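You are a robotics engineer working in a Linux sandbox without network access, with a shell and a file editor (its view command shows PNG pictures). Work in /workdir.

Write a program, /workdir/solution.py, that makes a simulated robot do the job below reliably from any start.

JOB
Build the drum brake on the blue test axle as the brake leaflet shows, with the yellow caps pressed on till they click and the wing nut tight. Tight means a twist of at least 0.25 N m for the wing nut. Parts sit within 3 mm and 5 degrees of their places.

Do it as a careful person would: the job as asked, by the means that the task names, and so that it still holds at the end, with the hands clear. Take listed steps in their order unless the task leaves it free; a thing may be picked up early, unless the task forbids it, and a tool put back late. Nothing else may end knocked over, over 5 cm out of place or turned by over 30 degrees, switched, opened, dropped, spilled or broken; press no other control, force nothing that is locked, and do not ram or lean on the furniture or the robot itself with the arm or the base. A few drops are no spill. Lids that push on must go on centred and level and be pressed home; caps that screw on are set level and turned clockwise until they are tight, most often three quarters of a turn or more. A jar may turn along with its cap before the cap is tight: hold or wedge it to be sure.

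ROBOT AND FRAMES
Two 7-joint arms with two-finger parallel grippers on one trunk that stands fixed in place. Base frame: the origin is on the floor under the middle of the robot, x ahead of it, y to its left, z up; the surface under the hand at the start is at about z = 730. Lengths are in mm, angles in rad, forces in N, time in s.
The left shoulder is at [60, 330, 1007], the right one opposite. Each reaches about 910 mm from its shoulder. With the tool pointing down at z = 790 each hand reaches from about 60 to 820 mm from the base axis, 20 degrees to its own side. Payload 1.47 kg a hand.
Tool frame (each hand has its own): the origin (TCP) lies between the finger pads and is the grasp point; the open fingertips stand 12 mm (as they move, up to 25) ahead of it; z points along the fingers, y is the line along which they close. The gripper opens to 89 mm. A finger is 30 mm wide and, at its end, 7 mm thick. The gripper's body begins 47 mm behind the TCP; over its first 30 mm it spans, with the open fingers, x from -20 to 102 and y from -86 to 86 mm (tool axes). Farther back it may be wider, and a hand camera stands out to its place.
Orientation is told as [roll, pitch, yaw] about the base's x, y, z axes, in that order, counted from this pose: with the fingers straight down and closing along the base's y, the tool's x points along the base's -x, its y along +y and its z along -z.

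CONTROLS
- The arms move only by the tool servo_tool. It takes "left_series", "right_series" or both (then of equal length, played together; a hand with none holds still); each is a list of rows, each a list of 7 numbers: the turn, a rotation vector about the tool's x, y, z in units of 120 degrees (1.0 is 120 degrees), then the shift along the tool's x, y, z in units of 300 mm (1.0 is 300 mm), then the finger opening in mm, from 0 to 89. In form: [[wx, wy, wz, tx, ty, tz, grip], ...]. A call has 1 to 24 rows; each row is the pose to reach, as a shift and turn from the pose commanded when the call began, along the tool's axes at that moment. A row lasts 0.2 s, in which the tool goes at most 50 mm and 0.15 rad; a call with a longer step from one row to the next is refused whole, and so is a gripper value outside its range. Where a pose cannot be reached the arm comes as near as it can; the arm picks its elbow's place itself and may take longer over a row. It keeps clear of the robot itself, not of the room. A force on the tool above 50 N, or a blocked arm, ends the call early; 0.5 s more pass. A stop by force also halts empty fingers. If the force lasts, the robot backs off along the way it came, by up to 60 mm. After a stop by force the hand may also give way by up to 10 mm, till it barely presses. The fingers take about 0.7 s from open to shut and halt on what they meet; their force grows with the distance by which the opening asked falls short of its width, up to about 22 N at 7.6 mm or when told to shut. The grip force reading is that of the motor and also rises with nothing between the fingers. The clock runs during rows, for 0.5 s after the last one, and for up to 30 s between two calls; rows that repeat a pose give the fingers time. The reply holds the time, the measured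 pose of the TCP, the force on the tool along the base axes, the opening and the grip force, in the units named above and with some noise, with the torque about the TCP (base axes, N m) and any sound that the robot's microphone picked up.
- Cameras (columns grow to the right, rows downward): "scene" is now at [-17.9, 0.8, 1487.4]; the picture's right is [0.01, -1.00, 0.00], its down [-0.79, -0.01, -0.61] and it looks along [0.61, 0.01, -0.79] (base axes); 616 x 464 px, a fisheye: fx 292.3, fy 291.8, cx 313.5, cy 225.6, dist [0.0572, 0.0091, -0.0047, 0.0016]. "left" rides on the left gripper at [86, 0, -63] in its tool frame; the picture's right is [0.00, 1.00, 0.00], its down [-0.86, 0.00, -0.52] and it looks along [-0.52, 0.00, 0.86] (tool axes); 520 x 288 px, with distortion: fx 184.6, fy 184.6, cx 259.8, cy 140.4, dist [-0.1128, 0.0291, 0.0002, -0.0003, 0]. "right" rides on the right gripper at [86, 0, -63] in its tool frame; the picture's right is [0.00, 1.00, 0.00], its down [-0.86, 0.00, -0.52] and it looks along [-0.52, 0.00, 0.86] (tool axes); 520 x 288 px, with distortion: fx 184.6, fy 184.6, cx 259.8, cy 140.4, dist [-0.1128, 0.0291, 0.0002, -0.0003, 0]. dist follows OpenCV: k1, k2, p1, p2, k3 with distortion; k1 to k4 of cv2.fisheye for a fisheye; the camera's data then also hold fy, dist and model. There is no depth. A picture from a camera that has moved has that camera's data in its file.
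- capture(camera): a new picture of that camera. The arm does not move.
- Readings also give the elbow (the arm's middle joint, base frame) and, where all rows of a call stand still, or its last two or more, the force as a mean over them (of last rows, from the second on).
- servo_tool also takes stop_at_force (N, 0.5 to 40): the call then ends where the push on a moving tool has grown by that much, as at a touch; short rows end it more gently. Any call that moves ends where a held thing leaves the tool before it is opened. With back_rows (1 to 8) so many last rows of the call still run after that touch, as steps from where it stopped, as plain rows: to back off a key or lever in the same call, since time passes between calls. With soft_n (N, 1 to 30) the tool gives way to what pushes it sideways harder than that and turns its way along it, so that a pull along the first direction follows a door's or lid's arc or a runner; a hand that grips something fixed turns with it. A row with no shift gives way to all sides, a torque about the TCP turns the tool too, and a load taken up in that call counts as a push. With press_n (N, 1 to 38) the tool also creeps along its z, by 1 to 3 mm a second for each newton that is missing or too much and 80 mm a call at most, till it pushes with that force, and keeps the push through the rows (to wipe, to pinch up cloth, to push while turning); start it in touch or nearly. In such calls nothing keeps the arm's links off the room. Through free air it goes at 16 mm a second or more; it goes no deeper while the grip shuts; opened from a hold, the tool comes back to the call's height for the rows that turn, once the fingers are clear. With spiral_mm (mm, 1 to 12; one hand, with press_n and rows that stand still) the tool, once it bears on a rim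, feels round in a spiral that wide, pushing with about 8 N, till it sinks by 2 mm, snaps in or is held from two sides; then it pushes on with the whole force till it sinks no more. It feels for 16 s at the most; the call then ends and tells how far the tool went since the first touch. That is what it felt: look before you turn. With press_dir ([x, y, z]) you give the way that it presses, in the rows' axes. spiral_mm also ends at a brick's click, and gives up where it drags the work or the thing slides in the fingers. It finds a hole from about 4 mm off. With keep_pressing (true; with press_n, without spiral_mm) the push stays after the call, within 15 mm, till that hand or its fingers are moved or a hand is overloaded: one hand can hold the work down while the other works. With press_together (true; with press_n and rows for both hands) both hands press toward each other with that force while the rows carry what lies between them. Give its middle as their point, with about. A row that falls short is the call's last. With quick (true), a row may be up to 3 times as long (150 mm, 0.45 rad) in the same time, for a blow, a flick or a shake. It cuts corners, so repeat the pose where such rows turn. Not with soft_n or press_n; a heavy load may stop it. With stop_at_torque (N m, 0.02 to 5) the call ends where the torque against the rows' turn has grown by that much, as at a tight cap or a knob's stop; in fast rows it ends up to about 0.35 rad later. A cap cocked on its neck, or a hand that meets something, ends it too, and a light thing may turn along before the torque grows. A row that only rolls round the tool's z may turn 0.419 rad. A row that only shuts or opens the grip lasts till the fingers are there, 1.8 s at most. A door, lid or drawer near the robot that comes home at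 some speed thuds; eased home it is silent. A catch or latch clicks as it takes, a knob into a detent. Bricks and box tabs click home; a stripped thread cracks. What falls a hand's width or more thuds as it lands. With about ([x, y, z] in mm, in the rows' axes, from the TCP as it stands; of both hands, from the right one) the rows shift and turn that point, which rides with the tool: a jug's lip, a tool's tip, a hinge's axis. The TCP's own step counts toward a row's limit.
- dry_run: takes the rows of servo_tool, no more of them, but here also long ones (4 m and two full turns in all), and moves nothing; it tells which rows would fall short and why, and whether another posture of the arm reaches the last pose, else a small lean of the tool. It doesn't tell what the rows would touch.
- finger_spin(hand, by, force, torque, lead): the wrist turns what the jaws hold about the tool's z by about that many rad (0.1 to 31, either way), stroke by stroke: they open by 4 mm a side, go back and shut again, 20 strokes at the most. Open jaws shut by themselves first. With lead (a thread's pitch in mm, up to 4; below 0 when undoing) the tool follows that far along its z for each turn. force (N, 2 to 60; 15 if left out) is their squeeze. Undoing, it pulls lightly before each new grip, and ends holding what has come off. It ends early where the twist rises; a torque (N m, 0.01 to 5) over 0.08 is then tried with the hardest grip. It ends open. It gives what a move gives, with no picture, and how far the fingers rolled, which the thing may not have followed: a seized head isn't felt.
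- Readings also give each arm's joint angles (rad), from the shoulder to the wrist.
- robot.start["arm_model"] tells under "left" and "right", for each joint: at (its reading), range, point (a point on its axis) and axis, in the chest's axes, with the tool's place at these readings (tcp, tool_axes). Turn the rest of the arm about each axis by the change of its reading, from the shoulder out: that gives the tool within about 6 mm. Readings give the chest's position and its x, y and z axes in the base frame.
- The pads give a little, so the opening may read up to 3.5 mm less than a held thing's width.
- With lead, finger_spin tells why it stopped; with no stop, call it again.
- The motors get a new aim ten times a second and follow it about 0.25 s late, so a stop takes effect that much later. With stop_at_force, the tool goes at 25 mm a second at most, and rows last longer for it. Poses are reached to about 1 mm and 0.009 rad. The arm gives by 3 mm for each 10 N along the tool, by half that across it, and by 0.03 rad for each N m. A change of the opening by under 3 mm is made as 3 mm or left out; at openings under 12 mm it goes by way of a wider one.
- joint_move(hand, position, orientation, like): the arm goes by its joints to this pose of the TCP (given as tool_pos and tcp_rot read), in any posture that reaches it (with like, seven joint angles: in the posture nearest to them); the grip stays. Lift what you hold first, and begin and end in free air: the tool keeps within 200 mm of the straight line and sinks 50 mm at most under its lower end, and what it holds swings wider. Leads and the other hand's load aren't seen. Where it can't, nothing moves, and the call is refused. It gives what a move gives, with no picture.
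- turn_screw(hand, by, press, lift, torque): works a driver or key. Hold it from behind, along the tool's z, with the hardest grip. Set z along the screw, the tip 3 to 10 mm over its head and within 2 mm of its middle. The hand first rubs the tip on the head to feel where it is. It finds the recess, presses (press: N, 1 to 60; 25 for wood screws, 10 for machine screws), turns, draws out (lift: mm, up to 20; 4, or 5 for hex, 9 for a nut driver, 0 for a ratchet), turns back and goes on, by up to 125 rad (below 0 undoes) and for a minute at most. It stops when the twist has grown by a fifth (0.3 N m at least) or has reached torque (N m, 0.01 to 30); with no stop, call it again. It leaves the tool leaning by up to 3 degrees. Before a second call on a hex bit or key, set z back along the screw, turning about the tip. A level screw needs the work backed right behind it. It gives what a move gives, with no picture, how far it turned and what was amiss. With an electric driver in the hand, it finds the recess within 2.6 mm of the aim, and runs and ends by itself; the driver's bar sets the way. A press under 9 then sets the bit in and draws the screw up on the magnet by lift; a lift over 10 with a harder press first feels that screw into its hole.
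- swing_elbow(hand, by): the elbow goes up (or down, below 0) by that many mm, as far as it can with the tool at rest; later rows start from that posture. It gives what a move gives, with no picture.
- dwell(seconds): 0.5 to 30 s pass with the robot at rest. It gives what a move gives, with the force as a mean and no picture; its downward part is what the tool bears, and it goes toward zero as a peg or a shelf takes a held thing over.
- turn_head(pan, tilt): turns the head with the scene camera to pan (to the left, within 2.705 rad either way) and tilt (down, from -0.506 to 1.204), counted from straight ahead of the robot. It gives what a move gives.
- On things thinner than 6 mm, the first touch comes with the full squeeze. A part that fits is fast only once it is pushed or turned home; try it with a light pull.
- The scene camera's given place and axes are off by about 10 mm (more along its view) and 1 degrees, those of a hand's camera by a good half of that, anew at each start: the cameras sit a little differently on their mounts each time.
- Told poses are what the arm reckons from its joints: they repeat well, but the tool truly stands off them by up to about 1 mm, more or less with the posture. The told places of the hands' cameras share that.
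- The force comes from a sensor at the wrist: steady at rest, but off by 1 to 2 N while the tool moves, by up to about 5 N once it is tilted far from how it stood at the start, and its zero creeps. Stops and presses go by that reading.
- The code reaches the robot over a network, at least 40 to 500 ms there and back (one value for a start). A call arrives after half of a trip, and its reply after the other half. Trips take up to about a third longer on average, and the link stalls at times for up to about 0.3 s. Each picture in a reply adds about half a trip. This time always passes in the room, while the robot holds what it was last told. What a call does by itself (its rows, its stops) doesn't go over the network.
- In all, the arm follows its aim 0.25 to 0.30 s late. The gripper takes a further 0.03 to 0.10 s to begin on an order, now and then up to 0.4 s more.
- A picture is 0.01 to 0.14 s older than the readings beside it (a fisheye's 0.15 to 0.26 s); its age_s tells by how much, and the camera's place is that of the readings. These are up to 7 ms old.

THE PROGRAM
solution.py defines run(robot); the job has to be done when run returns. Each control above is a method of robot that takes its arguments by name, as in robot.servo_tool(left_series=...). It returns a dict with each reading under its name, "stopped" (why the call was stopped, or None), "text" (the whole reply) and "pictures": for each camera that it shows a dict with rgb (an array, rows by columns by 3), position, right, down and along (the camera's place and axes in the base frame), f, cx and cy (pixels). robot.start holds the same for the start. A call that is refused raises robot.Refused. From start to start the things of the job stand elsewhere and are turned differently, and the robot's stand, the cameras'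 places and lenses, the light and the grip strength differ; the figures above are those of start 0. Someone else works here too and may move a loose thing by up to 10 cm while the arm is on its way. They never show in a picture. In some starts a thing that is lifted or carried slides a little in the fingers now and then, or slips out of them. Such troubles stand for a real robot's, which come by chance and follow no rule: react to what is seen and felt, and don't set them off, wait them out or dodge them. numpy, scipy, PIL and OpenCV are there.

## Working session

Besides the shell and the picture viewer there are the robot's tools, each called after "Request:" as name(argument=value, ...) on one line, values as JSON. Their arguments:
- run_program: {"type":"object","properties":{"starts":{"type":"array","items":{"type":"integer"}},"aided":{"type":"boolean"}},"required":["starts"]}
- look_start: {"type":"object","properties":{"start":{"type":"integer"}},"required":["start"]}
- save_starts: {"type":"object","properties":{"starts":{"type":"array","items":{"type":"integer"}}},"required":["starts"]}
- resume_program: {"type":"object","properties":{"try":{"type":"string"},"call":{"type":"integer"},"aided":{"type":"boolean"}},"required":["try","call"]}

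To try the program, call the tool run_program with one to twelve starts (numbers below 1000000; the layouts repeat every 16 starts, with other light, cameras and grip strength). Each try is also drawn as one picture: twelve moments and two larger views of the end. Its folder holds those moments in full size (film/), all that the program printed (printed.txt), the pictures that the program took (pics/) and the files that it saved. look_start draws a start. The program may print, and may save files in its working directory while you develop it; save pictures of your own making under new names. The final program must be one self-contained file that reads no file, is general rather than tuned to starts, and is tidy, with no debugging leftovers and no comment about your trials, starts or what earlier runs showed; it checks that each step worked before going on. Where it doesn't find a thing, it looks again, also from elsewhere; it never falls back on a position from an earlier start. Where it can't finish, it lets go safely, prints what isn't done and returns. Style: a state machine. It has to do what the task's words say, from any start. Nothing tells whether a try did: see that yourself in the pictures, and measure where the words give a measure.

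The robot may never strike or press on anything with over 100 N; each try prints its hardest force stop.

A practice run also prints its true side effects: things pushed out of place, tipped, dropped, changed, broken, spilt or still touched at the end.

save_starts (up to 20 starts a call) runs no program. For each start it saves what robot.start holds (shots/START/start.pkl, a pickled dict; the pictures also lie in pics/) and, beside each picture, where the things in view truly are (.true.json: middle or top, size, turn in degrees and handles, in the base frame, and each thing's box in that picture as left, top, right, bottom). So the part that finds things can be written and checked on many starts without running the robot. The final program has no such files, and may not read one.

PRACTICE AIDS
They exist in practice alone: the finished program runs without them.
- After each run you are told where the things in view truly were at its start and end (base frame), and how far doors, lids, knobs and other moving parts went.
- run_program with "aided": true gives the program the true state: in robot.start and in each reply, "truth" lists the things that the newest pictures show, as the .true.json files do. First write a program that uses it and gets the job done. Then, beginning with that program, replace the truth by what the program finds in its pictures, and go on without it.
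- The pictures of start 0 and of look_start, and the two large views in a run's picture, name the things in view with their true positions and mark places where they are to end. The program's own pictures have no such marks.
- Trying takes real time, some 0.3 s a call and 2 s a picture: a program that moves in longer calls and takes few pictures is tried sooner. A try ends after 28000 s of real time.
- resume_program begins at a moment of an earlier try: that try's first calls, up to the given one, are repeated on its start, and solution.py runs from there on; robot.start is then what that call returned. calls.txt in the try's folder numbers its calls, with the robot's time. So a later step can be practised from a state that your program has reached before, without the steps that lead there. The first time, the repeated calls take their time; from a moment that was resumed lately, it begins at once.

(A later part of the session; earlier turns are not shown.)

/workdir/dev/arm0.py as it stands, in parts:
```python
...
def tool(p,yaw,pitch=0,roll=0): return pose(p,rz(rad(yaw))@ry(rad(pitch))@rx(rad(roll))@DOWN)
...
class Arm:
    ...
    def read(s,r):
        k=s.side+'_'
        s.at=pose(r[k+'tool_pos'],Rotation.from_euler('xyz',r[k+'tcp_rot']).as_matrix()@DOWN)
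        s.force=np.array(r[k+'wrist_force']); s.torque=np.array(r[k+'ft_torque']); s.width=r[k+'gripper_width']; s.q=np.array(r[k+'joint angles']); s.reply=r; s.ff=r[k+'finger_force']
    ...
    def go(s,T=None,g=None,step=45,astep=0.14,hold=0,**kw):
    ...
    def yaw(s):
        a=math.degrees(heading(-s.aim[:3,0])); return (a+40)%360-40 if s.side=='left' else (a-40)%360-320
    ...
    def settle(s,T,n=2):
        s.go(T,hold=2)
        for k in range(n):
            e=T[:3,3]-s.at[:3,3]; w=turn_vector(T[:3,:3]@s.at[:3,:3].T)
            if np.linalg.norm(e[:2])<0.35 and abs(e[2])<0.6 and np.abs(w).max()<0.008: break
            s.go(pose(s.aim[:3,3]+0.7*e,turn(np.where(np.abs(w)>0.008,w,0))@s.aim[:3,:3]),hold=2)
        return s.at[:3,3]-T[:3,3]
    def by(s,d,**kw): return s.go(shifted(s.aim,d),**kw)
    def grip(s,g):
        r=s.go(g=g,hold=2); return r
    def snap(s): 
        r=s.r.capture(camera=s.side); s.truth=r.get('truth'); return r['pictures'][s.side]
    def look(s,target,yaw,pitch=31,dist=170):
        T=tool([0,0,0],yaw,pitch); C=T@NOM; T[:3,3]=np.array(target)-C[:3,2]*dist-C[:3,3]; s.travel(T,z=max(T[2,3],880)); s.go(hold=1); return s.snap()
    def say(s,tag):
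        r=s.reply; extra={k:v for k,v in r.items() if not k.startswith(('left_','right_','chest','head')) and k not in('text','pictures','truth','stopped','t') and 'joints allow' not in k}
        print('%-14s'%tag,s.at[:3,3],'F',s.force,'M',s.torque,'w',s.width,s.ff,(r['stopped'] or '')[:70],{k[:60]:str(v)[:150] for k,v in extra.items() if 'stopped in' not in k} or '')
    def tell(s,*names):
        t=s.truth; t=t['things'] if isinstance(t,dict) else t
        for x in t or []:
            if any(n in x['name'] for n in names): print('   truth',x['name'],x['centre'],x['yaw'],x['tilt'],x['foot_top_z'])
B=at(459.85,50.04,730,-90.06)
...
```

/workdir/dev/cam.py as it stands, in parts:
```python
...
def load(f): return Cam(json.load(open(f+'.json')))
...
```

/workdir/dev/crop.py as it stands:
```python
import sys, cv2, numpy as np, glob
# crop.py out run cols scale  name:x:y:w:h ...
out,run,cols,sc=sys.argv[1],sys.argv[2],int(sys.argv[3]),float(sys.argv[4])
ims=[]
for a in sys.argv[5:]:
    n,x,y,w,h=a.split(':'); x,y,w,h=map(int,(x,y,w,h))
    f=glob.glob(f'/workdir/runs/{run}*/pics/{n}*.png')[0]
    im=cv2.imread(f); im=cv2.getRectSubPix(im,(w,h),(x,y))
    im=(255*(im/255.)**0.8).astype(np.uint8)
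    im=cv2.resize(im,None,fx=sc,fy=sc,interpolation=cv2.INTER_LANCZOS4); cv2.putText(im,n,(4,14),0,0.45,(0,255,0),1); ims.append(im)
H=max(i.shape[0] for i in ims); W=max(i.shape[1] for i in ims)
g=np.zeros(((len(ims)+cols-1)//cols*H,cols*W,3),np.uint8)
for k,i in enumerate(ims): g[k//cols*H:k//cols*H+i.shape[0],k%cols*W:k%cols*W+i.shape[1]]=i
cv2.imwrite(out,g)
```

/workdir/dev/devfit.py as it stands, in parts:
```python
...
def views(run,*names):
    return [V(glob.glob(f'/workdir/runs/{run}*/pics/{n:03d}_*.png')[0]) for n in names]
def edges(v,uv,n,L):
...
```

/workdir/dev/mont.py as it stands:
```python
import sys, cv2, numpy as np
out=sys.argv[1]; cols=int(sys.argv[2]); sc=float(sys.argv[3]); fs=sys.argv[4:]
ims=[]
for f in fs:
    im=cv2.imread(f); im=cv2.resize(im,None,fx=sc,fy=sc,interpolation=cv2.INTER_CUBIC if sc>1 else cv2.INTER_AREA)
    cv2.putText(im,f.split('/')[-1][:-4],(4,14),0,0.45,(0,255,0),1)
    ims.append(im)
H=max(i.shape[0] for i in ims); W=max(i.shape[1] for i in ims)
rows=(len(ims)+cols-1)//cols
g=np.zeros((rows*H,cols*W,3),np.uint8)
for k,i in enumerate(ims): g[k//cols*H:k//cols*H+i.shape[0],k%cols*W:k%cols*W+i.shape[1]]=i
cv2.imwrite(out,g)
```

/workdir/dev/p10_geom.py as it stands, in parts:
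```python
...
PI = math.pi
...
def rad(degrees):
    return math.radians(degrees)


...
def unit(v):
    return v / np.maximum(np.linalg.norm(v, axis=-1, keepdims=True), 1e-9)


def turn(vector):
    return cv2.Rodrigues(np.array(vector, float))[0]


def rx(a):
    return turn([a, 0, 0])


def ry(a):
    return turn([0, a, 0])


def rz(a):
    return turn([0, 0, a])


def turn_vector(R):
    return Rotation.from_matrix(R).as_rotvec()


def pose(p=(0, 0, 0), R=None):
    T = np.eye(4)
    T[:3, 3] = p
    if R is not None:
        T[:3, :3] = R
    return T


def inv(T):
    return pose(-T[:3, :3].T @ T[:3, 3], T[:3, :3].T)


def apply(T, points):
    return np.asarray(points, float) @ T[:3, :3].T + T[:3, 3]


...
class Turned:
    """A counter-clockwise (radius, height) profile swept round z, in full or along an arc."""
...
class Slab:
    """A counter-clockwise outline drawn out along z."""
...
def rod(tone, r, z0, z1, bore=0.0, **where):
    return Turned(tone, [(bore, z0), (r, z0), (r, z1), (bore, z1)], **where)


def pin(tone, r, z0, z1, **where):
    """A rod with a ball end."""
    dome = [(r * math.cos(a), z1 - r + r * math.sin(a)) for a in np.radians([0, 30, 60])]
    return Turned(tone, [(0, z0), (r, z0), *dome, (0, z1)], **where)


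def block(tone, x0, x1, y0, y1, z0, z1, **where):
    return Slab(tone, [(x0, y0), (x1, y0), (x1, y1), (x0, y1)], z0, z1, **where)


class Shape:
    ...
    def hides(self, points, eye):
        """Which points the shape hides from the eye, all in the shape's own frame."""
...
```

Request:
resume_program(try="016_start96", call=533, aided=true)

```text
start 96: the program ran to its end; ended at 836 s after 74 calls; force stops 0; side effects: none; picture: runs/017_start96/film.png
truly, at the start (base frame, mm): backing plate middle [354.0, 282.0, 749.0], turned 97.0 degrees; brake cam middle [375.0, 116.0, 752.0], turned 75.0 degrees; leading shoe middle [314.0, -53.0, 741.0], turned -180.0 degrees; trailing shoe middle [334.0, -175.0, 741.0], turned -5.0 degrees; return spring middle [528.0, 171.0, 735.0], turned 45.0 degrees; return spring middle [452.0, -276.0, 745.0], turned -153.0 degrees; link plate middle [523.0, -154.0, 749.0], turned -91.0 degrees; axle sleeve middle [590.0, 21.0, 744.0], turned 95.0 degrees; brake drum middle [564.0, 301.0, 756.0], turned -96.0 degrees; axle washer middle [524.0, -91.0, 749.0], turned -91.0 degrees; pin cap middle [674.0, -294.0, 736.0], turned -129.0 degrees; pin cap middle [376.0, -319.0, 736.0], turned 67.0 degrees; wing nut middle [596.0, -311.0, 744.0], turned 92.0 degrees; brake leaflet middle [769.0, -9.0, 863.0], turned -86.0 degrees; brake parts board middle [523.0, -179.0, 747.0], turned -91.0 degrees
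truly, at the end (base frame, mm): backing plate middle [460.0, 39.0, 779.0], turned -89.0 degrees; brake cam middle [417.0, 50.0, 767.0], turned 91.0 degrees; leading shoe middle [461.0, 20.0, 776.0], turned -87.0 degrees; trailing shoe middle [460.0, 80.0, 776.0], turned -91.0 degrees; return spring middle [437.0, 47.0, 784.0], turned 92.0 degrees; return spring middle [482.0, 51.0, 780.0], turned -89.0 degrees; link plate middle [501.0, 50.0, 788.0], turned -89.0 degrees; axle sleeve middle [460.0, 50.0, 790.0], turned 91.0 degrees; brake drum middle [460.0, 50.0, 796.0], turned -90.0 degrees; axle washer middle [459.0, 50.0, 823.0], turned -102.0 degrees; pin cap middle [501.0, 64.0, 796.0], turned -128.0 degrees; pin cap middle [502.0, 38.0, 796.0], turned 68.0 degrees; wing nut middle [460.0, 50.0, 837.0], turned -102.0 degrees; brake parts board middle [523.0, -179.0, 747.0], turned -91.0 degrees; brake leaflet middle [769.0, -9.0, 863.0], turned -86.0 degrees; red tape gun middle [443.0, 492.0, 759.0], turned 5.0 degrees
.09  0.13  0.05] w 22.6 27.7  
turn           [460.2  49.1 851.7] F [ 0.2 -2.8 -0.5] M [-0.09  0.1   0.04] w 22.6 27.8  
turn           [460.3  48.9 850.6] F [ 0.7 -2.3 -0.7] M [-0.19 -0.08  0.04] w 22.6 27.4  
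turn           [460.1  48.4 850.7] F [ 2.1 -1.9 -0.8] M [-0.17  0.03  0.04] w 22.6 27.6  
turn           [460.4  49.3 849.2] F [ 0.2  0.1 -0.7] M [-0.15  0.06 -0.04] w 22.6 27.9 stopped in row 12 (right hand): the torque grew by the amount asked; t 
stopped in row 12 (right hand): the torque grew by the amount asked; the commanded pose is now the measured one
   truth brake drum [460.0, 50.0, 796.0] -90.0 0 [770.0, 822.0]
   truth axle washer [459.0, 50.0, 823.0] -102.0 0 [822.0, 824.0]
   truth wing nut [460.0, 50.0, 837.0] -75.0 0 [824.0, 849.0]
-254.7         [460.4  49.3 849.2] F [-0.2  0.2 -0.7] M [-0.08  0.02  0.05] w 22.6 27.5  
-256.7         [460.4  49.3 849.2] F [ 0.4  0.6 -0.6] M [-0.12  0.08  0.05] w 22.6 27.5  
-258.7         [460.4  49.2 849.2] F [ 0.6  0.9 -0.8] M [-0.16 -0.01  0.08] w 22.6 28.1  
-260.7         [460.4  49.2 849.2] F [ 0.9  1.  -1.1] M [-0.16  0.06  0.09] w 22.6 28.1  
-262.7         [460.4  49.2 849.2] F [ 0.5  0.6 -0.9] M [-0.13  0.05  0.1 ] w 22.6 27.6  
-264.7         [460.4  49.2 849.2] F [ 0.5  0.4 -0.9] M [-0.11  0.1   0.09] w 22.6 28.1  
-266.7         [460.3  49.2 849.2] F [ 0.3  0.5 -0.6] M [-0.1   0.06  0.11] w 22.6 27.7  
-268.7         [460.3  49.3 849.2] F [-0.5  0.  -0.1] M [-0.07  0.09  0.07] w 22.6 28.1  
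-270.7         [460.3  49.2 849.2] F [ 0.6  1.  -0.5] M [-0.15  0.03  0.12] w 22.6 27.5  
-272.7         [460.3  49.3 849.2] F [-0.4  0.4 -0.4] M [-0.11  0.09  0.08] w 22.6 27.6  
-274.7         [460.3  49.3 849.2] F [-0.4  0.5 -0.8] M [-0.12  0.03  0.12] w 22.6 27.9  
-276.7         [460.3  49.2 849.1] F [ 0.5  0.3 -0.7] M [-0.09  0.12  0.12] w 22.6 27.6  
-278.7         [460.3  49.2 849.1] F [ 0.7  0.3 -0.5] M [-0.08  0.08  0.13] w 22.6 28.4  
-280.7         [460.2  49.  849.1] F [ 0.4  0.2 -0.6] M [-0.15  0.1   0.14] w 22.6 27.4  
   truth brake drum [460.0, 50.0, 796.0] -90.0 0 [770.0, 822.0]
   truth axle washer [459.0, 50.0, 823.0] -102.0 0 [822.0, 824.0]
   truth wing nut [460.0, 50.0, 837.0] -102.0 0 [824.0, 849.0]
open           [460.2  49.  849.1] F [ 0.3  0.7 -0.8] M [-0.12  0.05  0.01] w 58.1 0.0  
   truth brake drum [460.0, 50.0, 796.0] -90.0 0 [770.0, 822.0]
   truth axle washer [459.0, 50.0, 823.0] -102.0 0 [822.0, 824.0]
   truth wing nut [460.0, 50.0, 837.0] -102.0 0 [824.0, 849.0]
```

```bash
cd /workdir; head -16 runs/017_start96/printed.txt | cut -c1-250
```

```text
turn           [460.4  49.2 855.4] F [ 0.4 -2.8 -0.9] M [-0.11  0.06  0.03] w 22.6 27.7  
turn           [460.3  48.6 855.4] F [ 1.2 -3.3 -0.6] M [-0.14  0.04  0.03] w 22.6 28.3  
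turn           [460.2  48.7 853.6] F [ 0.9 -2.2 -0.9] M [-0.13  0.1   0.05] w 22.6 27.4  
turn           [460.3  49.2 852.4] F [-0.1 -2.1 -1. ] M [-0.09  0.13  0.05] w 22.6 27.7  
turn           [460.2  49.1 851.7] F [ 0.2 -2.8 -0.5] M [-0.09  0.1   0.04] w 22.6 27.8  
turn           [460.3  48.9 850.6] F [ 0.7 -2.3 -0.7] M [-0.19 -0.08  0.04] w 22.6 27.4  
turn           [460.1  48.4 850.7] F [ 2.1 -1.9 -0.8] M [-0.17  0.03  0.04] w 22.6 27.6  
turn           [460.4  49.3 849.2] F [ 0.2  0.1 -0.7] M [-0.15  0.06 -0.04] w 22.6 27.9 stopped in row 12 (right hand): the torque grew by the amount asked; t 
stopped in row 12 (right hand): the torque grew by the amount asked; the commanded pose is now the measured one
   truth brake drum [460.0, 50.0, 796.0] -90.0 0 [770.0, 822.0]
   truth axle washer [459.0, 50.0, 823.0] -102.0 0 [822.0, 824.0]
   truth wing nut [460.0, 50.0, 837.0] -75.0 0 [824.0, 849.0]
-254.7         [460.4  49.3 849.2] F [-0.2  0.2 -0.7] M [-0.08  0.02  0.05] w 22.6 27.5  
-256.7         [460.4  49.3 849.2] F [ 0.4  0.6 -0.6] M [-0.12  0.08  0.05] w 22.6 27.5  
-258.7         [460.4  49.2 849.2] F [ 0.6  0.9 -0.8] M [-0.16 -0.01  0.08] w 22.6 28.1  
-260.7         [460.4  49.2 849.2] F [ 0.9  1.  -1.1] M [-0.16  0.06  0.09] w 22.6 28.1  
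```

```bash
cd /workdir; tail -2 runs/017_start96/calls.txt; cat > dev/ex13.py <<'EOF'
def run(robot):
    L=Arm(robot,'left'); R=Arm(robot,'right')
    P=np.array([460.2,49.8]); z=R.aim[2,3]
    R.go(tool([*P,z],-180),astep=0.4); R.settle(tool([*P,z],-102)); R.say('free'); R.grip(0); R.say('shut')
    for k in range(16):
        R.go(pose(R.aim[:3,3],rz(rad(-10))@R.aim[:3,:3]),astep=0.06,hold=2); R.snap(); x=[t for t in R.truth['things'] if 'nut' in t['name']][0] if isinstance(R.truth,dict) else [t for t in R.truth if 'nut' in t['name']][0]
        print('%.0f'%R.yaw(),x['yaw'],R.torque[2],R.width,R.reply.get('heard'))
        if R.torque[2]>0.75: break
    R.grip(58); R.say('open'); R.by([0,0,60]); R.look(B[:3,3]+[0,0,85],0); R.tell('nut','drum'); R.look(B[:3,3]+[0,0,85],-90,0); R.look(B[:3,3]+[0,0,85],-20,-15)
EOF
cat dev/p10_geom.py dev/arm0.py dev/ex13.py > solution.py
```

```text
606 835.3 s servo_tool
607 835.5 s capture
```

Request:
resume_program(try="017_start96", call=606, aided=true)

```text
start 96: the program ran to its end; ended at 876 s after 31 calls; force stops 0; side effects: none; picture: runs/018_start96/film.png
truly, at the start (base frame, mm): backing plate middle [354.0, 282.0, 749.0], turned 97.0 degrees; brake cam middle [375.0, 116.0, 752.0], turned 75.0 degrees; leading shoe middle [314.0, -53.0, 741.0], turned -180.0 degrees; trailing shoe middle [334.0, -175.0, 741.0], turned -5.0 degrees; return spring middle [528.0, 171.0, 735.0], turned 45.0 degrees; return spring middle [452.0, -276.0, 745.0], turned -153.0 degrees; link plate middle [523.0, -154.0, 749.0], turned -91.0 degrees; axle sleeve middle [590.0, 21.0, 744.0], turned 95.0 degrees; brake drum middle [564.0, 301.0, 756.0], turned -96.0 degrees; axle washer middle [524.0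, -91.0, 749.0], turned -91.0 degrees; pin cap middle [674.0, -294.0, 736.0], turned -129.0 degrees; pin cap middle [376.0, -319.0, 736.0], turned 67.0 degrees; wing nut middle [596.0, -311.0, 744.0], turned 92.0 degrees; brake leaflet middle [769.0, -9.0, 863.0], turned -86.0 degrees; brake parts board middle [523.0, -179.0, 747.0], turned -91.0 degrees
truly, at the end (base frame, mm): backing plate middle [460.0, 39.0, 779.0], turned -89.0 degrees; brake cam middle [417.0, 50.0, 767.0], turned 91.0 degrees; leading shoe middle [461.0, 20.0, 776.0], turned -87.0 degrees; trailing shoe middle [460.0, 80.0, 776.0], turned -91.0 degrees; return spring middle [437.0, 47.0, 784.0], turned 92.0 degrees; return spring middle [482.0, 51.0, 780.0], turned -89.0 degrees; link plate middle [501.0, 50.0, 788.0], turned -89.0 degrees; axle sleeve middle [460.0, 50.0, 790.0], turned 91.0 degrees; brake drum middle [460.0, 50.0, 796.0], turned -91.0 degrees; axle washer middle [459.0, 50.0, 823.0], turned -102.0 degrees; pin cap middle [501.0, 64.0, 796.0], turned -128.0 degrees; wing nut middle [460.0, 50.0, 837.0], turned -129.0 degrees; brake parts board middle [523.0, -179.0, 747.0], turned -91.0 degrees; red tape gun middle [443.0, 492.0, 759.0], turned 5.0 degrees; brake leaflet middle [769.0, -9.0, 863.0], turned -86.0 degrees; brown carton right bottom flap middle [335.0, 685.0, 734.0], turned to -0.0 degrees (shut 90.0, open 0.0)
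truly, parts that move: brown carton right bottom flap turns from 90 (shut) to 0 (open) degrees: -0 at the start, -0 to -0 on the way, -0 at the end
free           [460.3  50.  849.5] F [ 0.5  0.7 -0.8] M [-0.11  0.09  0.  ] w 58.1 0.0  
shut           [460.2  50.1 849.5] F [ 1.2  0.5 -0.8] M [-0.09  0.15 -0.03] w 22.6 27.8  
-112 -102.0 0.04 22.6 None
-122 -102.0 -0.01 21.4 None
-132 -107.0 0.3 21.4 None
-142 -112.0 0.44 21.8 None
-152 -121.0 0.59 22.2 None
-162 -129.0 1.05 23.0 None
open           [460.3  49.7 849.4] F [ 0.7  0.6 -0.5] M [-0.1   0.12  0.01] w 58.1 0.1  
   truth brake drum [460.0, 50.0, 796.0] -91.0 0 [770.0, 822.0]
   truth wing nut [460.0, 50.0, 837.0] -129.0 0 [824.0, 849.0]
```

```bash
cd /workdir
python3 dev/mont.py pics/m.png 4 0.62 $(for i in 1 2 3 4 5 6 7 8 9 10 11 12; do echo shots/$i/pics/000_scene.png; done); python3 - <<'EOF'
import json
for i in range(16):
    t=json.load(open(f'/workdir/shots/{i}/pics/000_scene.true.json'))['things']
    print(i,[ (x['foot_top_z'][0]) for x in t if 'backing' in x['name'] or 'drum' in x['name']],[(x['centre'],x['size'],x['yaw']) for x in t if 'leaflet' in x['name']])
EOF
```

```text
0 [730.0, 730.0] []
1 [730.0, 730.0] [([721.0, -72.0, 863.0], [420.0, 193.0, 265.0], -78.0)]
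2 [730.0, 730.0] [([719.0, -73.0, 863.0], [420.0, 193.0, 265.0], -87.0)]
3 [730.0, 730.0] [([721.0, 154.0, 863.0], [420.0, 193.0, 265.0], -95.0)]
4 [730.0, 730.0] []
5 [730.0, 730.0] []
6 [730.0, 730.0] []
7 [730.0, 730.0] []
8 [730.0, 730.0] []
9 [730.0, 730.0] []
10 [730.0, 730.0] []
11 [730.0, 730.0] []
12 [730.0, 730.0] []
13 [730.0, 730.0] []
14 [730.0, 730.0] [([788.0, 84.0, 863.0], [420.0, 193.0, 265.0], -102.0)]
15 [730.0, 730.0] []
```

View /workdir/pics/m.png

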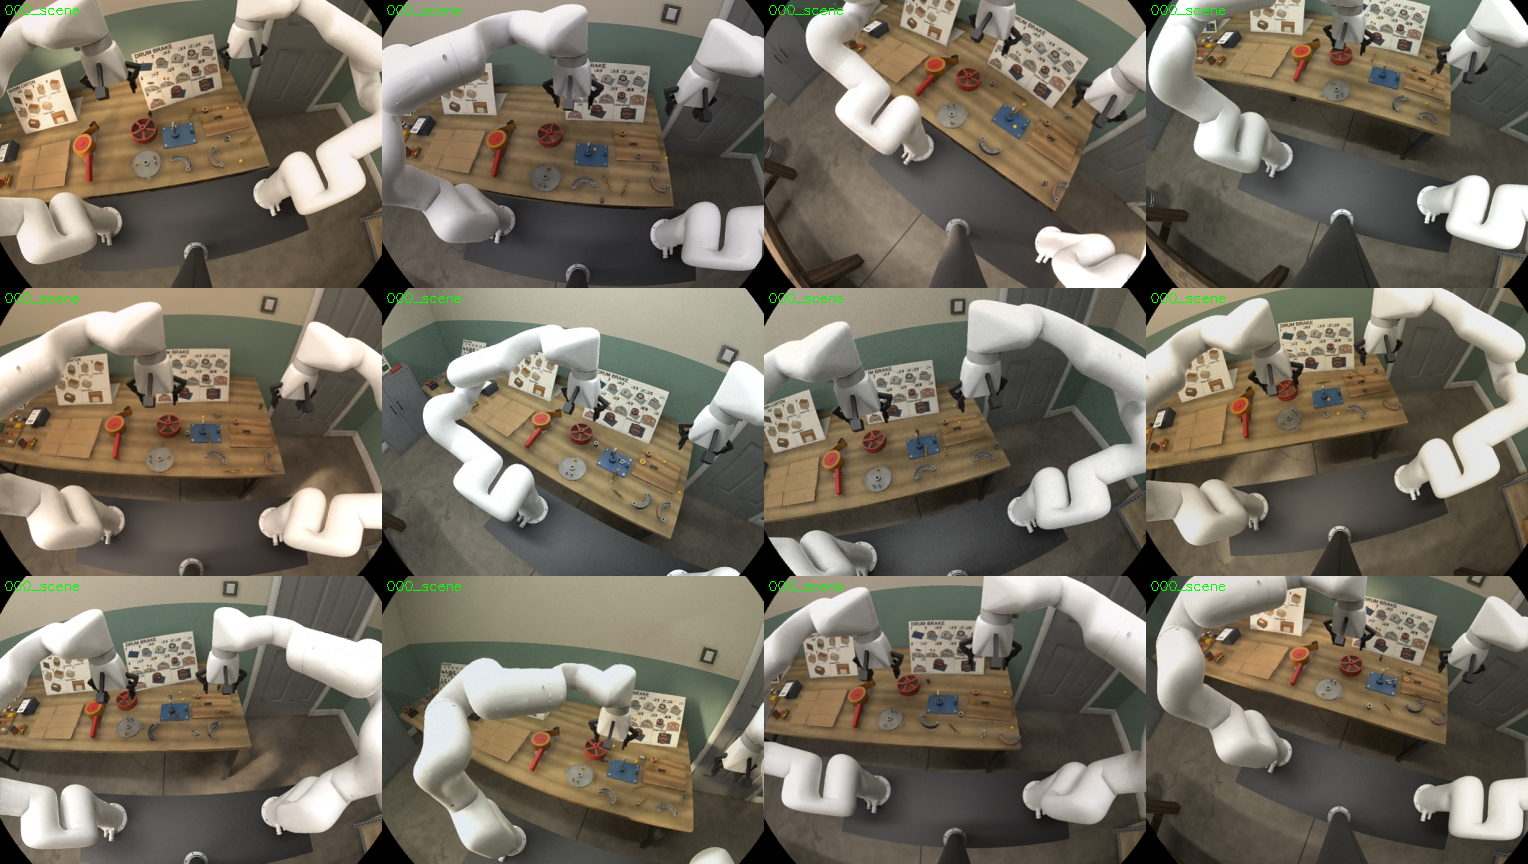

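```bash
cd /workdir/dev; cat > p20_parts.py <<'EOF'


# ---------------------------------------------------------------------------
# The things of the job.  The axle's frame has its origin at the foot of the
# axle, x toward the torque pin and y toward the anchor pins.
# ---------------------------------------------------------------------------

TABLE = 730.0
AXLE_TOP = 108.0
TORQUE_PIN = (78.0, 0.0, 0.0)
BUSH = (0.0, -42.0, 0.0)


def anchor(side):
    return np.array([13.0 * side, 42.0, 0.0])


def shoe_shape(side, lining):
    def arc(a, b):
        return (rad(a), rad(b)) if side > 0 else (rad(180 - b), rad(180 - a))

    toe = np.array([(5.2, -50), (13.9, -48.6), (11.2, -33.2), (5.2, -33.2)]) * [side, 1]
    posts = [solid for y in (-22, 22) for solid in (rod('steel', 4.9, 9.3, 13.6, at=(34 * side, y, 0)),
                                                    pin('steel', 2.3, 13.6, 22, at=(34 * side, y, 0)))]
    return Shape(rod('steel', 9.5, 5, 21.8, 4.45, at=anchor(side)),
                 rod('steel', 48, 6, 9.3, 34, arc=arc(-74, 61)),
                 rod('steel', 50.9, 0, 21.7, 48, arc=arc(-74, 57)),
                 rod(lining, 54.9, 2, 19.7, 50.9, arc=arc(-64, 50)),
                 Slab('steel', toe[::side], 3, 18.8), *posts)


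WING = [(11.2, 2), (21, 12), (24.3, 21), (22.4, 25.4), (16.6, 24.8), (9.5, 11)]

SHAPES = {
    'base': Shape(block('blue', -61.1, 91, -56.9, 56.9, 0, 8), rod('blue', 17.7, 8, 29.7),
                  rod('steel', 5.9, 29.7, AXLE_TOP), rod('blue', 7.9, 8, 29.5, at=TORQUE_PIN),
                  pin('steel', 3.9, 29.5, 46.3, at=TORQUE_PIN),
                  *[rod('steel', 5.8, 8, 11.8, at=(x, y, 0)) for x in (-50, 80) for y in (-46, 46)], step=2.5),
    'board': Shape(block('wood', -112, 112, -88, 88, 0, 10), rod('wood', 15, 10, 34, 7, at=(-73.3, 63.2, 0)),
                   *[solid for x, r in ((-38, 3.5), (-12, 3.5), (-88, 4.9))
                     for solid in (rod('wood', r + 3.2, 10, 18, at=(x, 0, 0)), rod('wood', r, 18, 23, at=(x, 0, 0)))],
                   step=2.5),
    'plate': Shape(Turned('steel', [(6.35, 0), (65.8, 0), (65.8, 7.7), (63.6, 7.7), (63.6, 5), (13.8, 5),
                                    (13.8, 16), (6.35, 16)]),
                   rod('brass', 10.7, 0, 6.6, 6.9, at=BUSH), rod('steel', 9.3, 0, 5.5, 4.4, at=TORQUE_PIN),
                   block('steel', 65, 72, -7.7, 7.7, 0, 5.5),
                   *[solid for side in (-1, 1) for solid in (rod('steel', 7, 5, 10, at=anchor(side)),
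                                                             pin('steel', 3.9, 10, 38.4, at=anchor(side)))], step=2.5),
    'cam': Shape(rod('steel', 5.7, 0, 22), rod('steel', 9.7, 22, 23.6), block('steel', -3.8, 3.8, -9.7, 9.7, 23.6, 43.8),
                 step=1.5),
    'leading shoe': shoe_shape(1, 'brown'),
    'trailing shoe': shoe_shape(-1, 'dark'),
    'spring': Shape(rod('brass', 4.7, -23.7, 23.7, R=ry(PI / 2)),
                    *[rod('brass', 5.5, -0.9, 0.9, 3.2, at=(x, 0, 0)) for x in (-34, 34)], step=1.5),
    'link': Shape(block('dark', -6, 6, -6, 6, 0, 2.7), *[rod('dark', 8.5, 0, 2.7, 4.7, at=(x, 0, 0)) for x in (-13, 13)],
                  step=1.5),
    'cap': Shape(Turned('yellow', [(4.2, 0), (7.3, 0), (7.3, 9.6), (5.4, 12), (0, 12), (0, 9), (4.2, 9)]), step=1.2),
    'sleeve': Shape(rod('steel', 10.9, 0, 27.8, 6.5), step=1.5),
    'drum': Shape(rod('red', 62.1, 0, 38.8, 56.8), rod('red', 14.9, 33.3, 51.6, 6.5),
                  *[block('red', 13.5, 57.2, -5.5, 5.5, 33.3, 38.7, R=rz(rad(90 + 72 * k))) for k in range(5)], step=2.5),
    'washer': Shape(rod('brass', 14.8, 0, 2.5, 6.6), step=1.5),
    'nut': Shape(rod('steel', 11.4, 0, 10.9, 6.2), *[Slab('steel', WING, -2, 2, R=rz(a) @ rx(PI / 2)) for a in (0, PI)],
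                 step=1.5),
}
EOF
cat > p30_camera.py <<'EOF'


# ---------------------------------------------------------------------------
# The gripper, as boxes in the tool's frame.
# ---------------------------------------------------------------------------

LENS = pose([86, 0, -63], Rotation.from_matrix([[0, -0.8556, -0.5177], [1, 0, 0], [0, -0.5177, 0.8556]]).as_matrix())
WIDE = 89.0


def fingertip(opening):
    """How far the fingertips stand ahead of the TCP."""
    return math.sqrt(55 ** 2 - (opening / 2 - 9) ** 2) - 29.9


def finger_boxes(opening):
    tip, pad = fingertip(opening), opening / 2
    layers = ((15, 0, 6.5, 0, 8), (16, 0, 13.3, 8, 41), (16, 0, 20, 41, 48), (16, 0, 27, 48, 55), (18, -5, 41, 55, 75))
    return np.array([[(-x, min(side * (pad + y0), side * (pad + y1)), tip - z1),
                      (x, max(side * (pad + y0), side * (pad + y1)), tip - z0)]
                     for x, y0, y1, z0, z1 in layers for side in (-1, 1)])


BODY_BOXES = np.array([[(-24, -52, -110), (30, 52, -46.5)], [(30, -24, -110), (104, 24, -62)],
                       [(-50, -55, -300), (70, 55, -110)]], float)


def box_corners(boxes):
    return np.stack([boxes[:, [i, j, k], [0, 1, 2]] for i in (0, 1) for j in (0, 1) for k in (0, 1)], 1)


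# ---------------------------------------------------------------------------
# Pictures and model fitting.
# ---------------------------------------------------------------------------

class Picture:
    def __init__(self, data, hand=None):
        self.hand = hand
        self.opening = hand.width if hand else None
        self.told = pose(data['position'], Rotation.from_matrix(
            np.column_stack([data['right'], data['down'], data['along']])).as_matrix())
        self.focal = np.array([data['f'], data.get('fy', data['f'])], float)
        self.centre = np.array([data['cx'], data['cy']], float)
        self.dist = np.array(data['dist'], float)
        self.rgb = cv2.GaussianBlur(np.asarray(data['rgb'], np.float32), (0, 0), 0.6)
        self.size = np.array(self.rgb.shape[1::-1])

    @property
    def camera(self):
        return self.told @ self.hand.mount if self.hand else self.told

    @property
    def eye(self):
        return self.camera[:3, 3]

    @property
    def tool(self):
        return self.told @ inv(LENS)

    def pixels(self, local):
        """Where points given in the axes of a hand's camera show."""
        k1, k2, p1, p2, _ = self.dist
        depth = np.maximum(local[..., 2], 1.0)
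        x, y = local[..., 0] / depth, local[..., 1] / depth
        r2 = np.minimum(x * x + y * y, 6.0)
        gain = 1 + k1 * r2 + k2 * r2 * r2
        return self.centre + self.focal * np.stack([x * gain + 2 * p1 * x * y + p2 * (r2 + 2 * x * x),
                                                    y * gain + 2 * p2 * x * y + p1 * (r2 + 2 * y * y)], -1)

    def project(self, points):
        return self.pixels(apply(inv(self.camera), points))

    def rays(self, pixels):
        plain = ((np.asarray(pixels, float) - self.centre) / self.focal).reshape(-1, 1, 2)
        if self.hand:
            flat = cv2.undistortPointsIter(plain, np.eye(3), self.dist, None, None, (cv2.TERM_CRITERIA_COUNT, 30, 0))
        else:
            flat = cv2.fisheye.undistortPoints(plain, np.eye(3), self.dist)
        return unit(np.c_[flat[:, 0], np.ones(len(flat))] @ self.camera[:3, :3].T)

    def on_level(self, pixels, z):
        rays = self.rays(pixels)
        return self.eye + rays * ((z - self.eye[2]) / np.minimum(rays[:, 2:], -0.05))

    @cached_property
    def unmasked(self):
        """The pixels that the hand's own fingers leave free."""
        mask = np.zeros(self.rgb.shape[:2], np.uint8)
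        mask[2:-2, 2:-2] = 1
        for corners in box_corners(finger_boxes(self.opening) + [[-0.5], [0.5]]):
            outline = self.project(apply(self.tool, corners))
            cv2.fillConvexPoly(mask, cv2.convexHull(np.rint(outline).astype(np.int32)), 0)
        return mask > 0

    def lookup(self, image, pixels):
        cells = np.clip(np.rint(pixels).astype(int), 0, self.size - 1)
        return image[cells[..., 1], cells[..., 0]]

    def sees(self, pixels):
        return self.lookup(self.unmasked, pixels)

    def hidden(self, points, things):
        hidden = np.zeros(len(points), bool)
        for shape, T in things:
            back = inv(T)
            hidden[~hidden] = shape.hides(apply(back, points[~hidden]), apply(back, self.eye))
        return hidden

    def outline(self, shape, T, others=()):
        """The edges of a thing that show in this picture: points and directions in its own frame."""
        points, tangents = shape.outline(apply(inv(T), self.eye))
        world = apply(T, points)
        shown = self.sees(self.project(world))
        shown[shown] = ~self.hidden(world[shown], others)
        return points[shown], tangents[shown]

    def across(self, T, points, tangents):
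        """The pixels of edge points, the edges' normals there and their lengths in pixels for each mm."""
        pixels = self.project(apply(T, points))
        along = (self.project(apply(T, points + 0.1 * tangents)) - pixels) * 10
        return pixels, unit(along) @ [[0, 1], [-1, 0]], np.linalg.norm(along, axis=1)

    def nearest_edges(self, pixels, normals, reach):
        """How far along each normal the likeliest edge lies, and how clear it is."""
        steps = np.arange(-reach - 1, reach + 1.01, 0.25)
        line = pixels[:, None] + steps[:, None] * normals[:, None]
        side = (normals @ [[0, 1], [-1, 0]])[:, None]
        profile = sum(cv2.remap(self.rgb, (line + k * side).astype(np.float32), None, cv2.INTER_LINEAR,
                                borderMode=cv2.BORDER_REPLICATE) for k in (-1, 0, 1)) / 3
        slope = np.linalg.norm(profile[:, 4:] - profile[:, :-4], axis=2)
        before, here, after, steps = slope[:, :-2], slope[:, 1:-1], slope[:, 2:], steps[3:-3]
        merit = np.where((here >= before) & (here > after), here / (here + 8) * np.exp(-2 * (steps / reach) ** 2), 0)
        best = np.arange(len(pixels)), merit.argmax(1)
        a, b, c = before[best], here[best], after[best]
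        offset = steps[best[1]] + 0.25 * np.clip(0.5 * (a - c) / np.minimum(a - 2 * b + c, -1e-6), -1, 1)
        return offset, np.where(merit[best] > 0, b * b / (b * b + 36), 0)


def twist(vector):
    return pose(vector[:3], turn(vector[3:]))


def untwist(T):
    return np.r_[T[:3, 3], turn_vector(T[:3, :3])]


MOUNT_SPREAD = np.array([6, 6, 12, 0.015, 0.015, 0.015])
EDGE_WEIGHT = 1.0


def fit(shape, T, pictures, spread, others=(), reaches=(3, 2, 1.5, 1.5), frame=None, calibrate=None):
    """Moves a thing's pose till its edges lie on those of the pictures.

    spread tells how far it may shift along and turn about the axes of frame (by default the room's, at the
    thing's middle).  With calibrate, that hand's camera mount is fitted along with it."""
    frame = pose(apply(T, shape.middle)) if frame is None else frame
    held, change = inv(frame) @ T, np.eye(4)
    stiffness = 1 / np.r_[spread, MOUNT_SPREAD] ** 2
    free = 12 if calibrate else 6
    for step, reach in enumerate(reaches):
        pivot = frame @ change
        T = pivot @ held
        if step % 2 == 0:
            outlines = [picture.outline(shape, T, others) for picture in pictures]
        normal = np.diag(stiffness)
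        pull = -stiffness * np.r_[untwist(change), untwist(calibrate.mount if calibrate else np.eye(4))]
        for picture, (points, tangents) in zip(pictures, outlines):
            if len(points) < 4:
                continue
            pixels, normals, length = picture.across(T, points, tangents)
            offset, weight = picture.nearest_edges(pixels, normals, reach)
            weight *= EDGE_WEIGHT * np.minimum(1, length * shape.step / 2) / (1 + (2.5 * offset / reach) ** 2)
            local = apply(inv(picture.camera) @ T, points)
            gain = np.column_stack([((picture.pixels(local + 0.01 * axis) - pixels) * normals).sum(1) * 100
                                    for axis in np.eye(3)])
            own = gain @ picture.camera[:3, :3].T @ pivot[:3, :3]
            slopes = np.hstack([own, np.cross(apply(held, points), own), -gain, -np.cross(local, gain)])
            normal += slopes.T @ (slopes * weight[:, None])
            pull += slopes.T @ (weight * offset)
        move = np.linalg.solve(normal[:free, :free], pull[:free])
        change = change @ twist(move[:6])
        if calibrate:
            calibrate.mount = calibrate.mount @ twist(move[6:])
    return frame @ change @ held
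EOF
cat > dv.py <<'EOF'
# development helpers on top of the real modules
import json,glob,sys,os,time
sys.path.insert(0,'/workdir/dev')
_src=''.join(open(f).read() for f in sorted(glob.glob('/workdir/dev/p[0-9][0-9]_*.py')))
exec(compile(_src,'sol','exec'))
np.set_printoptions(precision=2,suppress=True,linewidth=200)
class FakeHand:
    def __init__(s,side='right',mount=None): s.side=side; s.mount=np.eye(4) if mount is None else np.array(mount); s.width=89
def load(f,hand,opening=89):
    d=json.load(open(f[:-4]+'.json')); d['rgb']=cv2.imread(f)[...,::-1]
    if hand: hand.width=opening
    p=Picture(d,hand); p.name=f.split('/')[-1][:-4]; p.raw=d['rgb']; return p
def pics(run,hand,*ns,opening=89): return [load(glob.glob(f'/workdir/runs/{run}*/pics/{n:03d}_*.png')[0],hand,opening) for n in ns]
def show(p,things=(),sc=3,size=None,others=(),mask=False,crop=True):
    uvs=[p.project(apply(T,p.outline(s,T,others)[0])) for s,T in things]; al=np.vstack(uvs) if uvs else np.zeros((0,2))
    lo,hi=np.array([0,0]),p.size
    if crop and len(al): lo=np.clip(al.min(0)-12,0,p.size-20).astype(int); hi=np.clip(al.max(0)+12,lo+10,p.size).astype(int)
    if size: sc=min(size[0]/(hi[0]-lo[0]),size[1]/(hi[1]-lo[1]))
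    im=(255*(p.raw[...,::-1]/255)**0.8).astype(np.uint8)
    if mask: im[~p.unmasked]=im[~p.unmasked]//2+np.array([90,0,90],np.uint8)
    im=cv2.resize(im[lo[1]:hi[1],lo[0]:hi[0]],None,fx=sc,fy=sc,interpolation=cv2.INTER_CUBIC)
    for uv,c in zip(uvs,[(0,255,0),(255,255,0),(255,0,255),(0,128,255)]*9):
        for u in (uv-lo+0.5)*sc-0.5: cv2.circle(im,(int(u[0]*16),int(u[1]*16)),int(min(13,6*sc)),c,-1,cv2.LINE_AA,4)
    cv2.putText(im,p.name,(4,14),0,0.45,(255,255,255),1); return im
def sheet(ims,cols,out='/workdir/pics/m.png'):
    H=max(i.shape[0] for i in ims); W=max(i.shape[1] for i in ims)
    g=np.zeros(((len(ims)+cols-1)//cols*H,cols*W,3),np.uint8)
    for k,i in enumerate(ims): g[k//cols*H:k//cols*H+i.shape[0],k%cols*W:k%cols*W+i.shape[1]]=i
    cv2.imwrite(out,g)
def desc(T): return '%s rpy %s'%(T[:3,3],np.degrees(Rotation.from_matrix(T[:3,:3]).as_euler('xyz')))
EOF
cat > t1.py <<'EOF'
from dv import *
h=FakeHand(); B=pose([459.85,50.04,730],rz(rad(-90.06)))
ps=pics('014_start96',h,42,48,53,opening=89)
t=time.time(); SHAPES['base'].grid; SHAPES['plate'].grid; print(time.time()-t)
t=time.time()
P=fit(SHAPES['plate'],B@pose([0,0,30]),ps[:2]+pics('014_start96',h,79,84,opening=20),[.3,.3,.3,.001,.001,.02],reaches=(12,10,8,6,4,3,2,2,1.5,1.5),calibrate=h,others=[(SHAPES['base'],B)]); print(time.time()-t,desc(P),untwist(h.mount))
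ims=[show(p,[(SHAPES['plate'],P),(SHAPES['base'],B)],sc=1.3,crop=False,mask=True) for p in ps[:2]]
ims+=[show(p,sc=1.3,mask=True) for n,g in((63,8.1),(196,79.2),(281,16.8),(220,86)) for p in pics('014_start96',h,n,opening=g)]
sheet(ims,2)
EOF
python3 t1.py
```

```text
0.9519524574279785
0.9996240139007568 [460.67  49.51 759.79] rpy [  0.02  -0.01 -90.78] [ 1.1  -4.03  7.17  0.01  0.   -0.  ]
```

View /workdir/pics/m.png

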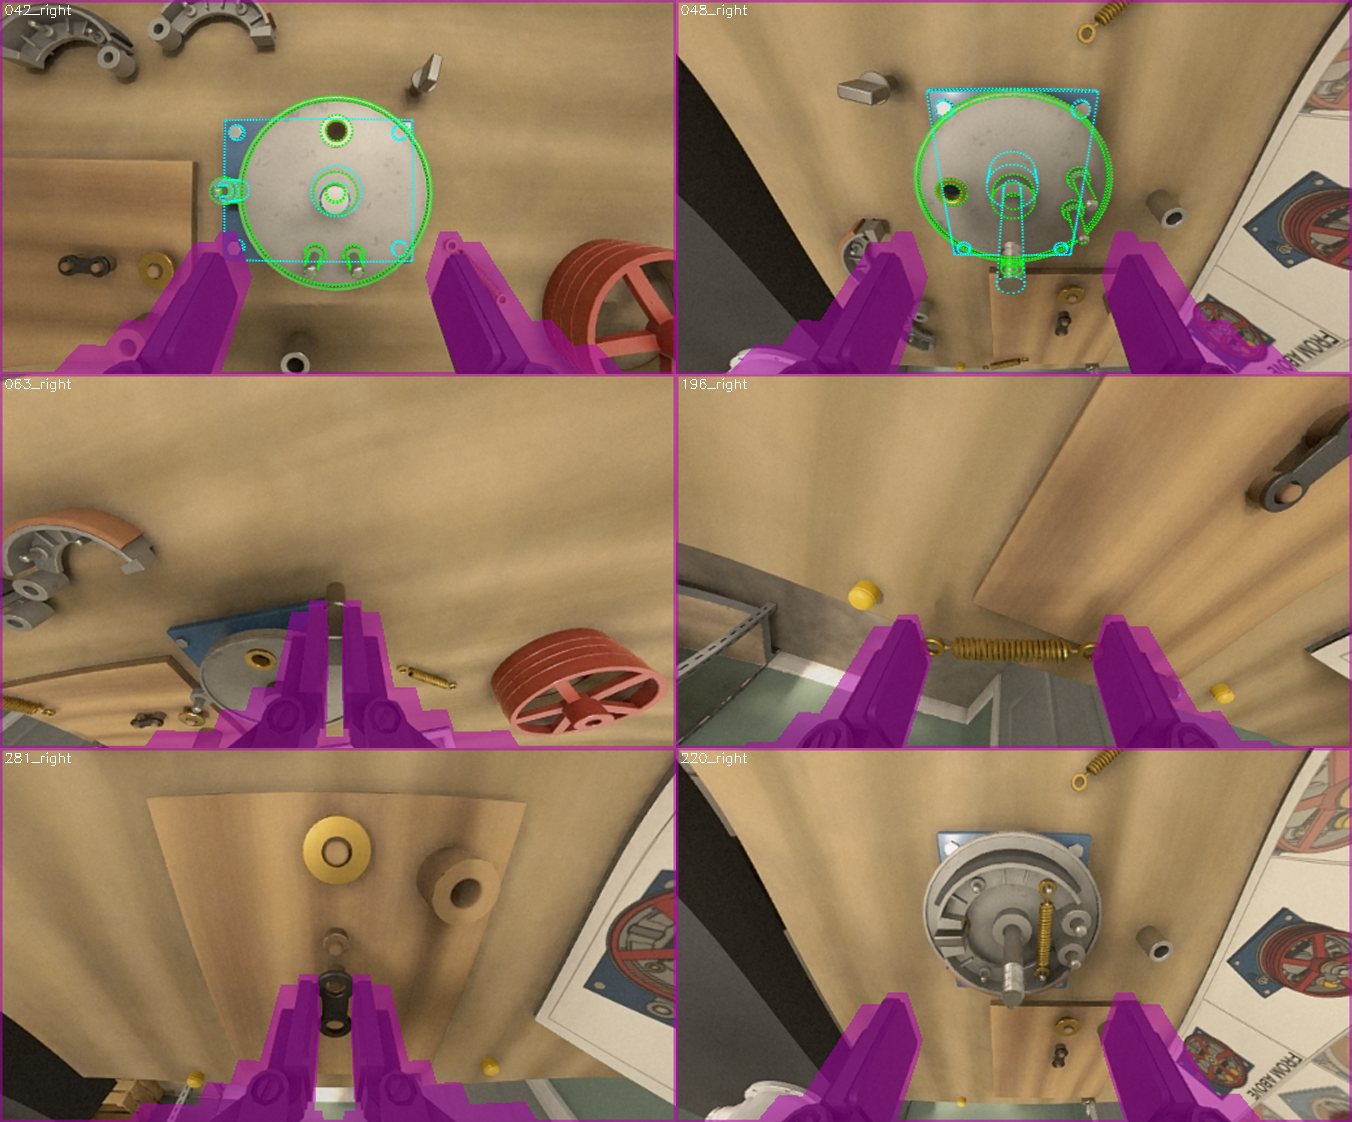

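```bash
cd /workdir/dev; cat > t2.py <<'EOF'
from dv import *
h=FakeHand(); B=pose([459.85,50.04,730],rz(rad(-90.06))); S=SHAPES
ps=pics('014_start96',h,42,48,opening=89)+pics('014_start96',h,79,84,opening=20)
P=fit(S['plate'],B@pose([0,0,30]),ps,[1,1,.3,.001,.001,.02],reaches=(12,10,8,6,4,3,2,2,1.5,1.5),calibrate=h,others=[(S['base'],B)])
B2=fit(S['base'],B,ps,[1,1,.3,.001,.001,.02],others=[(S['plate'],P)]); print(desc(B2),desc(inv(B2)@P))
for ns,who in (((122,128,133),['leading shoe']),((172,178,183),['leading shoe','trailing shoe'])):
    ps=pics('014_start96',h,*ns,opening=16)
    known={'base':B2,'plate':P,'cam':P@pose([0,-42,-15])}; known.update({w:P@pose([0,0,5]) for w in who})
    for it in range(2):
      for k in ['plate','cam']+who:
        known[k]=fit(S[k],known[k],ps,[2,2,1,.02,.02,.05],others=[(S[j],T) for j,T in known.items() if j!=k],reaches=(3,3,2,2,1.5,1.5))
    for k in ['cam']+who:
        Q=inv(known['plate'])@known[k]; s=1 if 'lead' in k else -1
        print(k,desc(Q),apply(Q,[anchor(s),(34*s,22,22),(34*s,-22,22),(5.2*s,-50,18)]).ravel() if k!='cam' else '')
sheet([show(p,[(S[k],known[k]) for k in ['cam']+who],size=(520,520),others=[(S[j],T) for j,T in known.items()]) for p in ps],3)
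EOF
python3 t2.py; cd ..; python3 dev/crop.py pics/m2.png 014_start96 4 4 113:260:150:90:90 115:260:150:90:90 133:250:115:90:90 122:260:110:90:90
```

```text
[460.17  49.51 730.29] rpy [ -0.02  -0.08 -90.01] [ 0.07  0.74 29.63] rpy [ 0.05  0.07 -0.06]
cam [ -0.27 -41.4  -13.71] rpy [1.47 1.47 2.51] 
leading shoe [ 1.35 -0.71  4.93] rpy [-1.07  0.01  1.91] [ 12.94  41.69   4.15  34.59  22.81  26.51  36.05 -21.16  27.33   8.2  -50.17  23.85]
cam [  0.08 -40.56 -16.9 ] rpy [ 0.09  0.6  -0.32] 
leading shoe [ 0.97 -0.37  5.34] rpy [-2.56 -0.07  0.22] [ 13.81  41.64   3.49  34.85  22.72  26.38  35.02 -21.24  28.35   6.33 -49.5   25.56]
trailing shoe [-0.91  0.01  4.41] rpy [-0.67  0.67 -1.68] [-12.68  42.37   4.07 -33.99  23.25  26.55 -35.27 -20.73  27.06  -7.35 -49.61  23.05]
```

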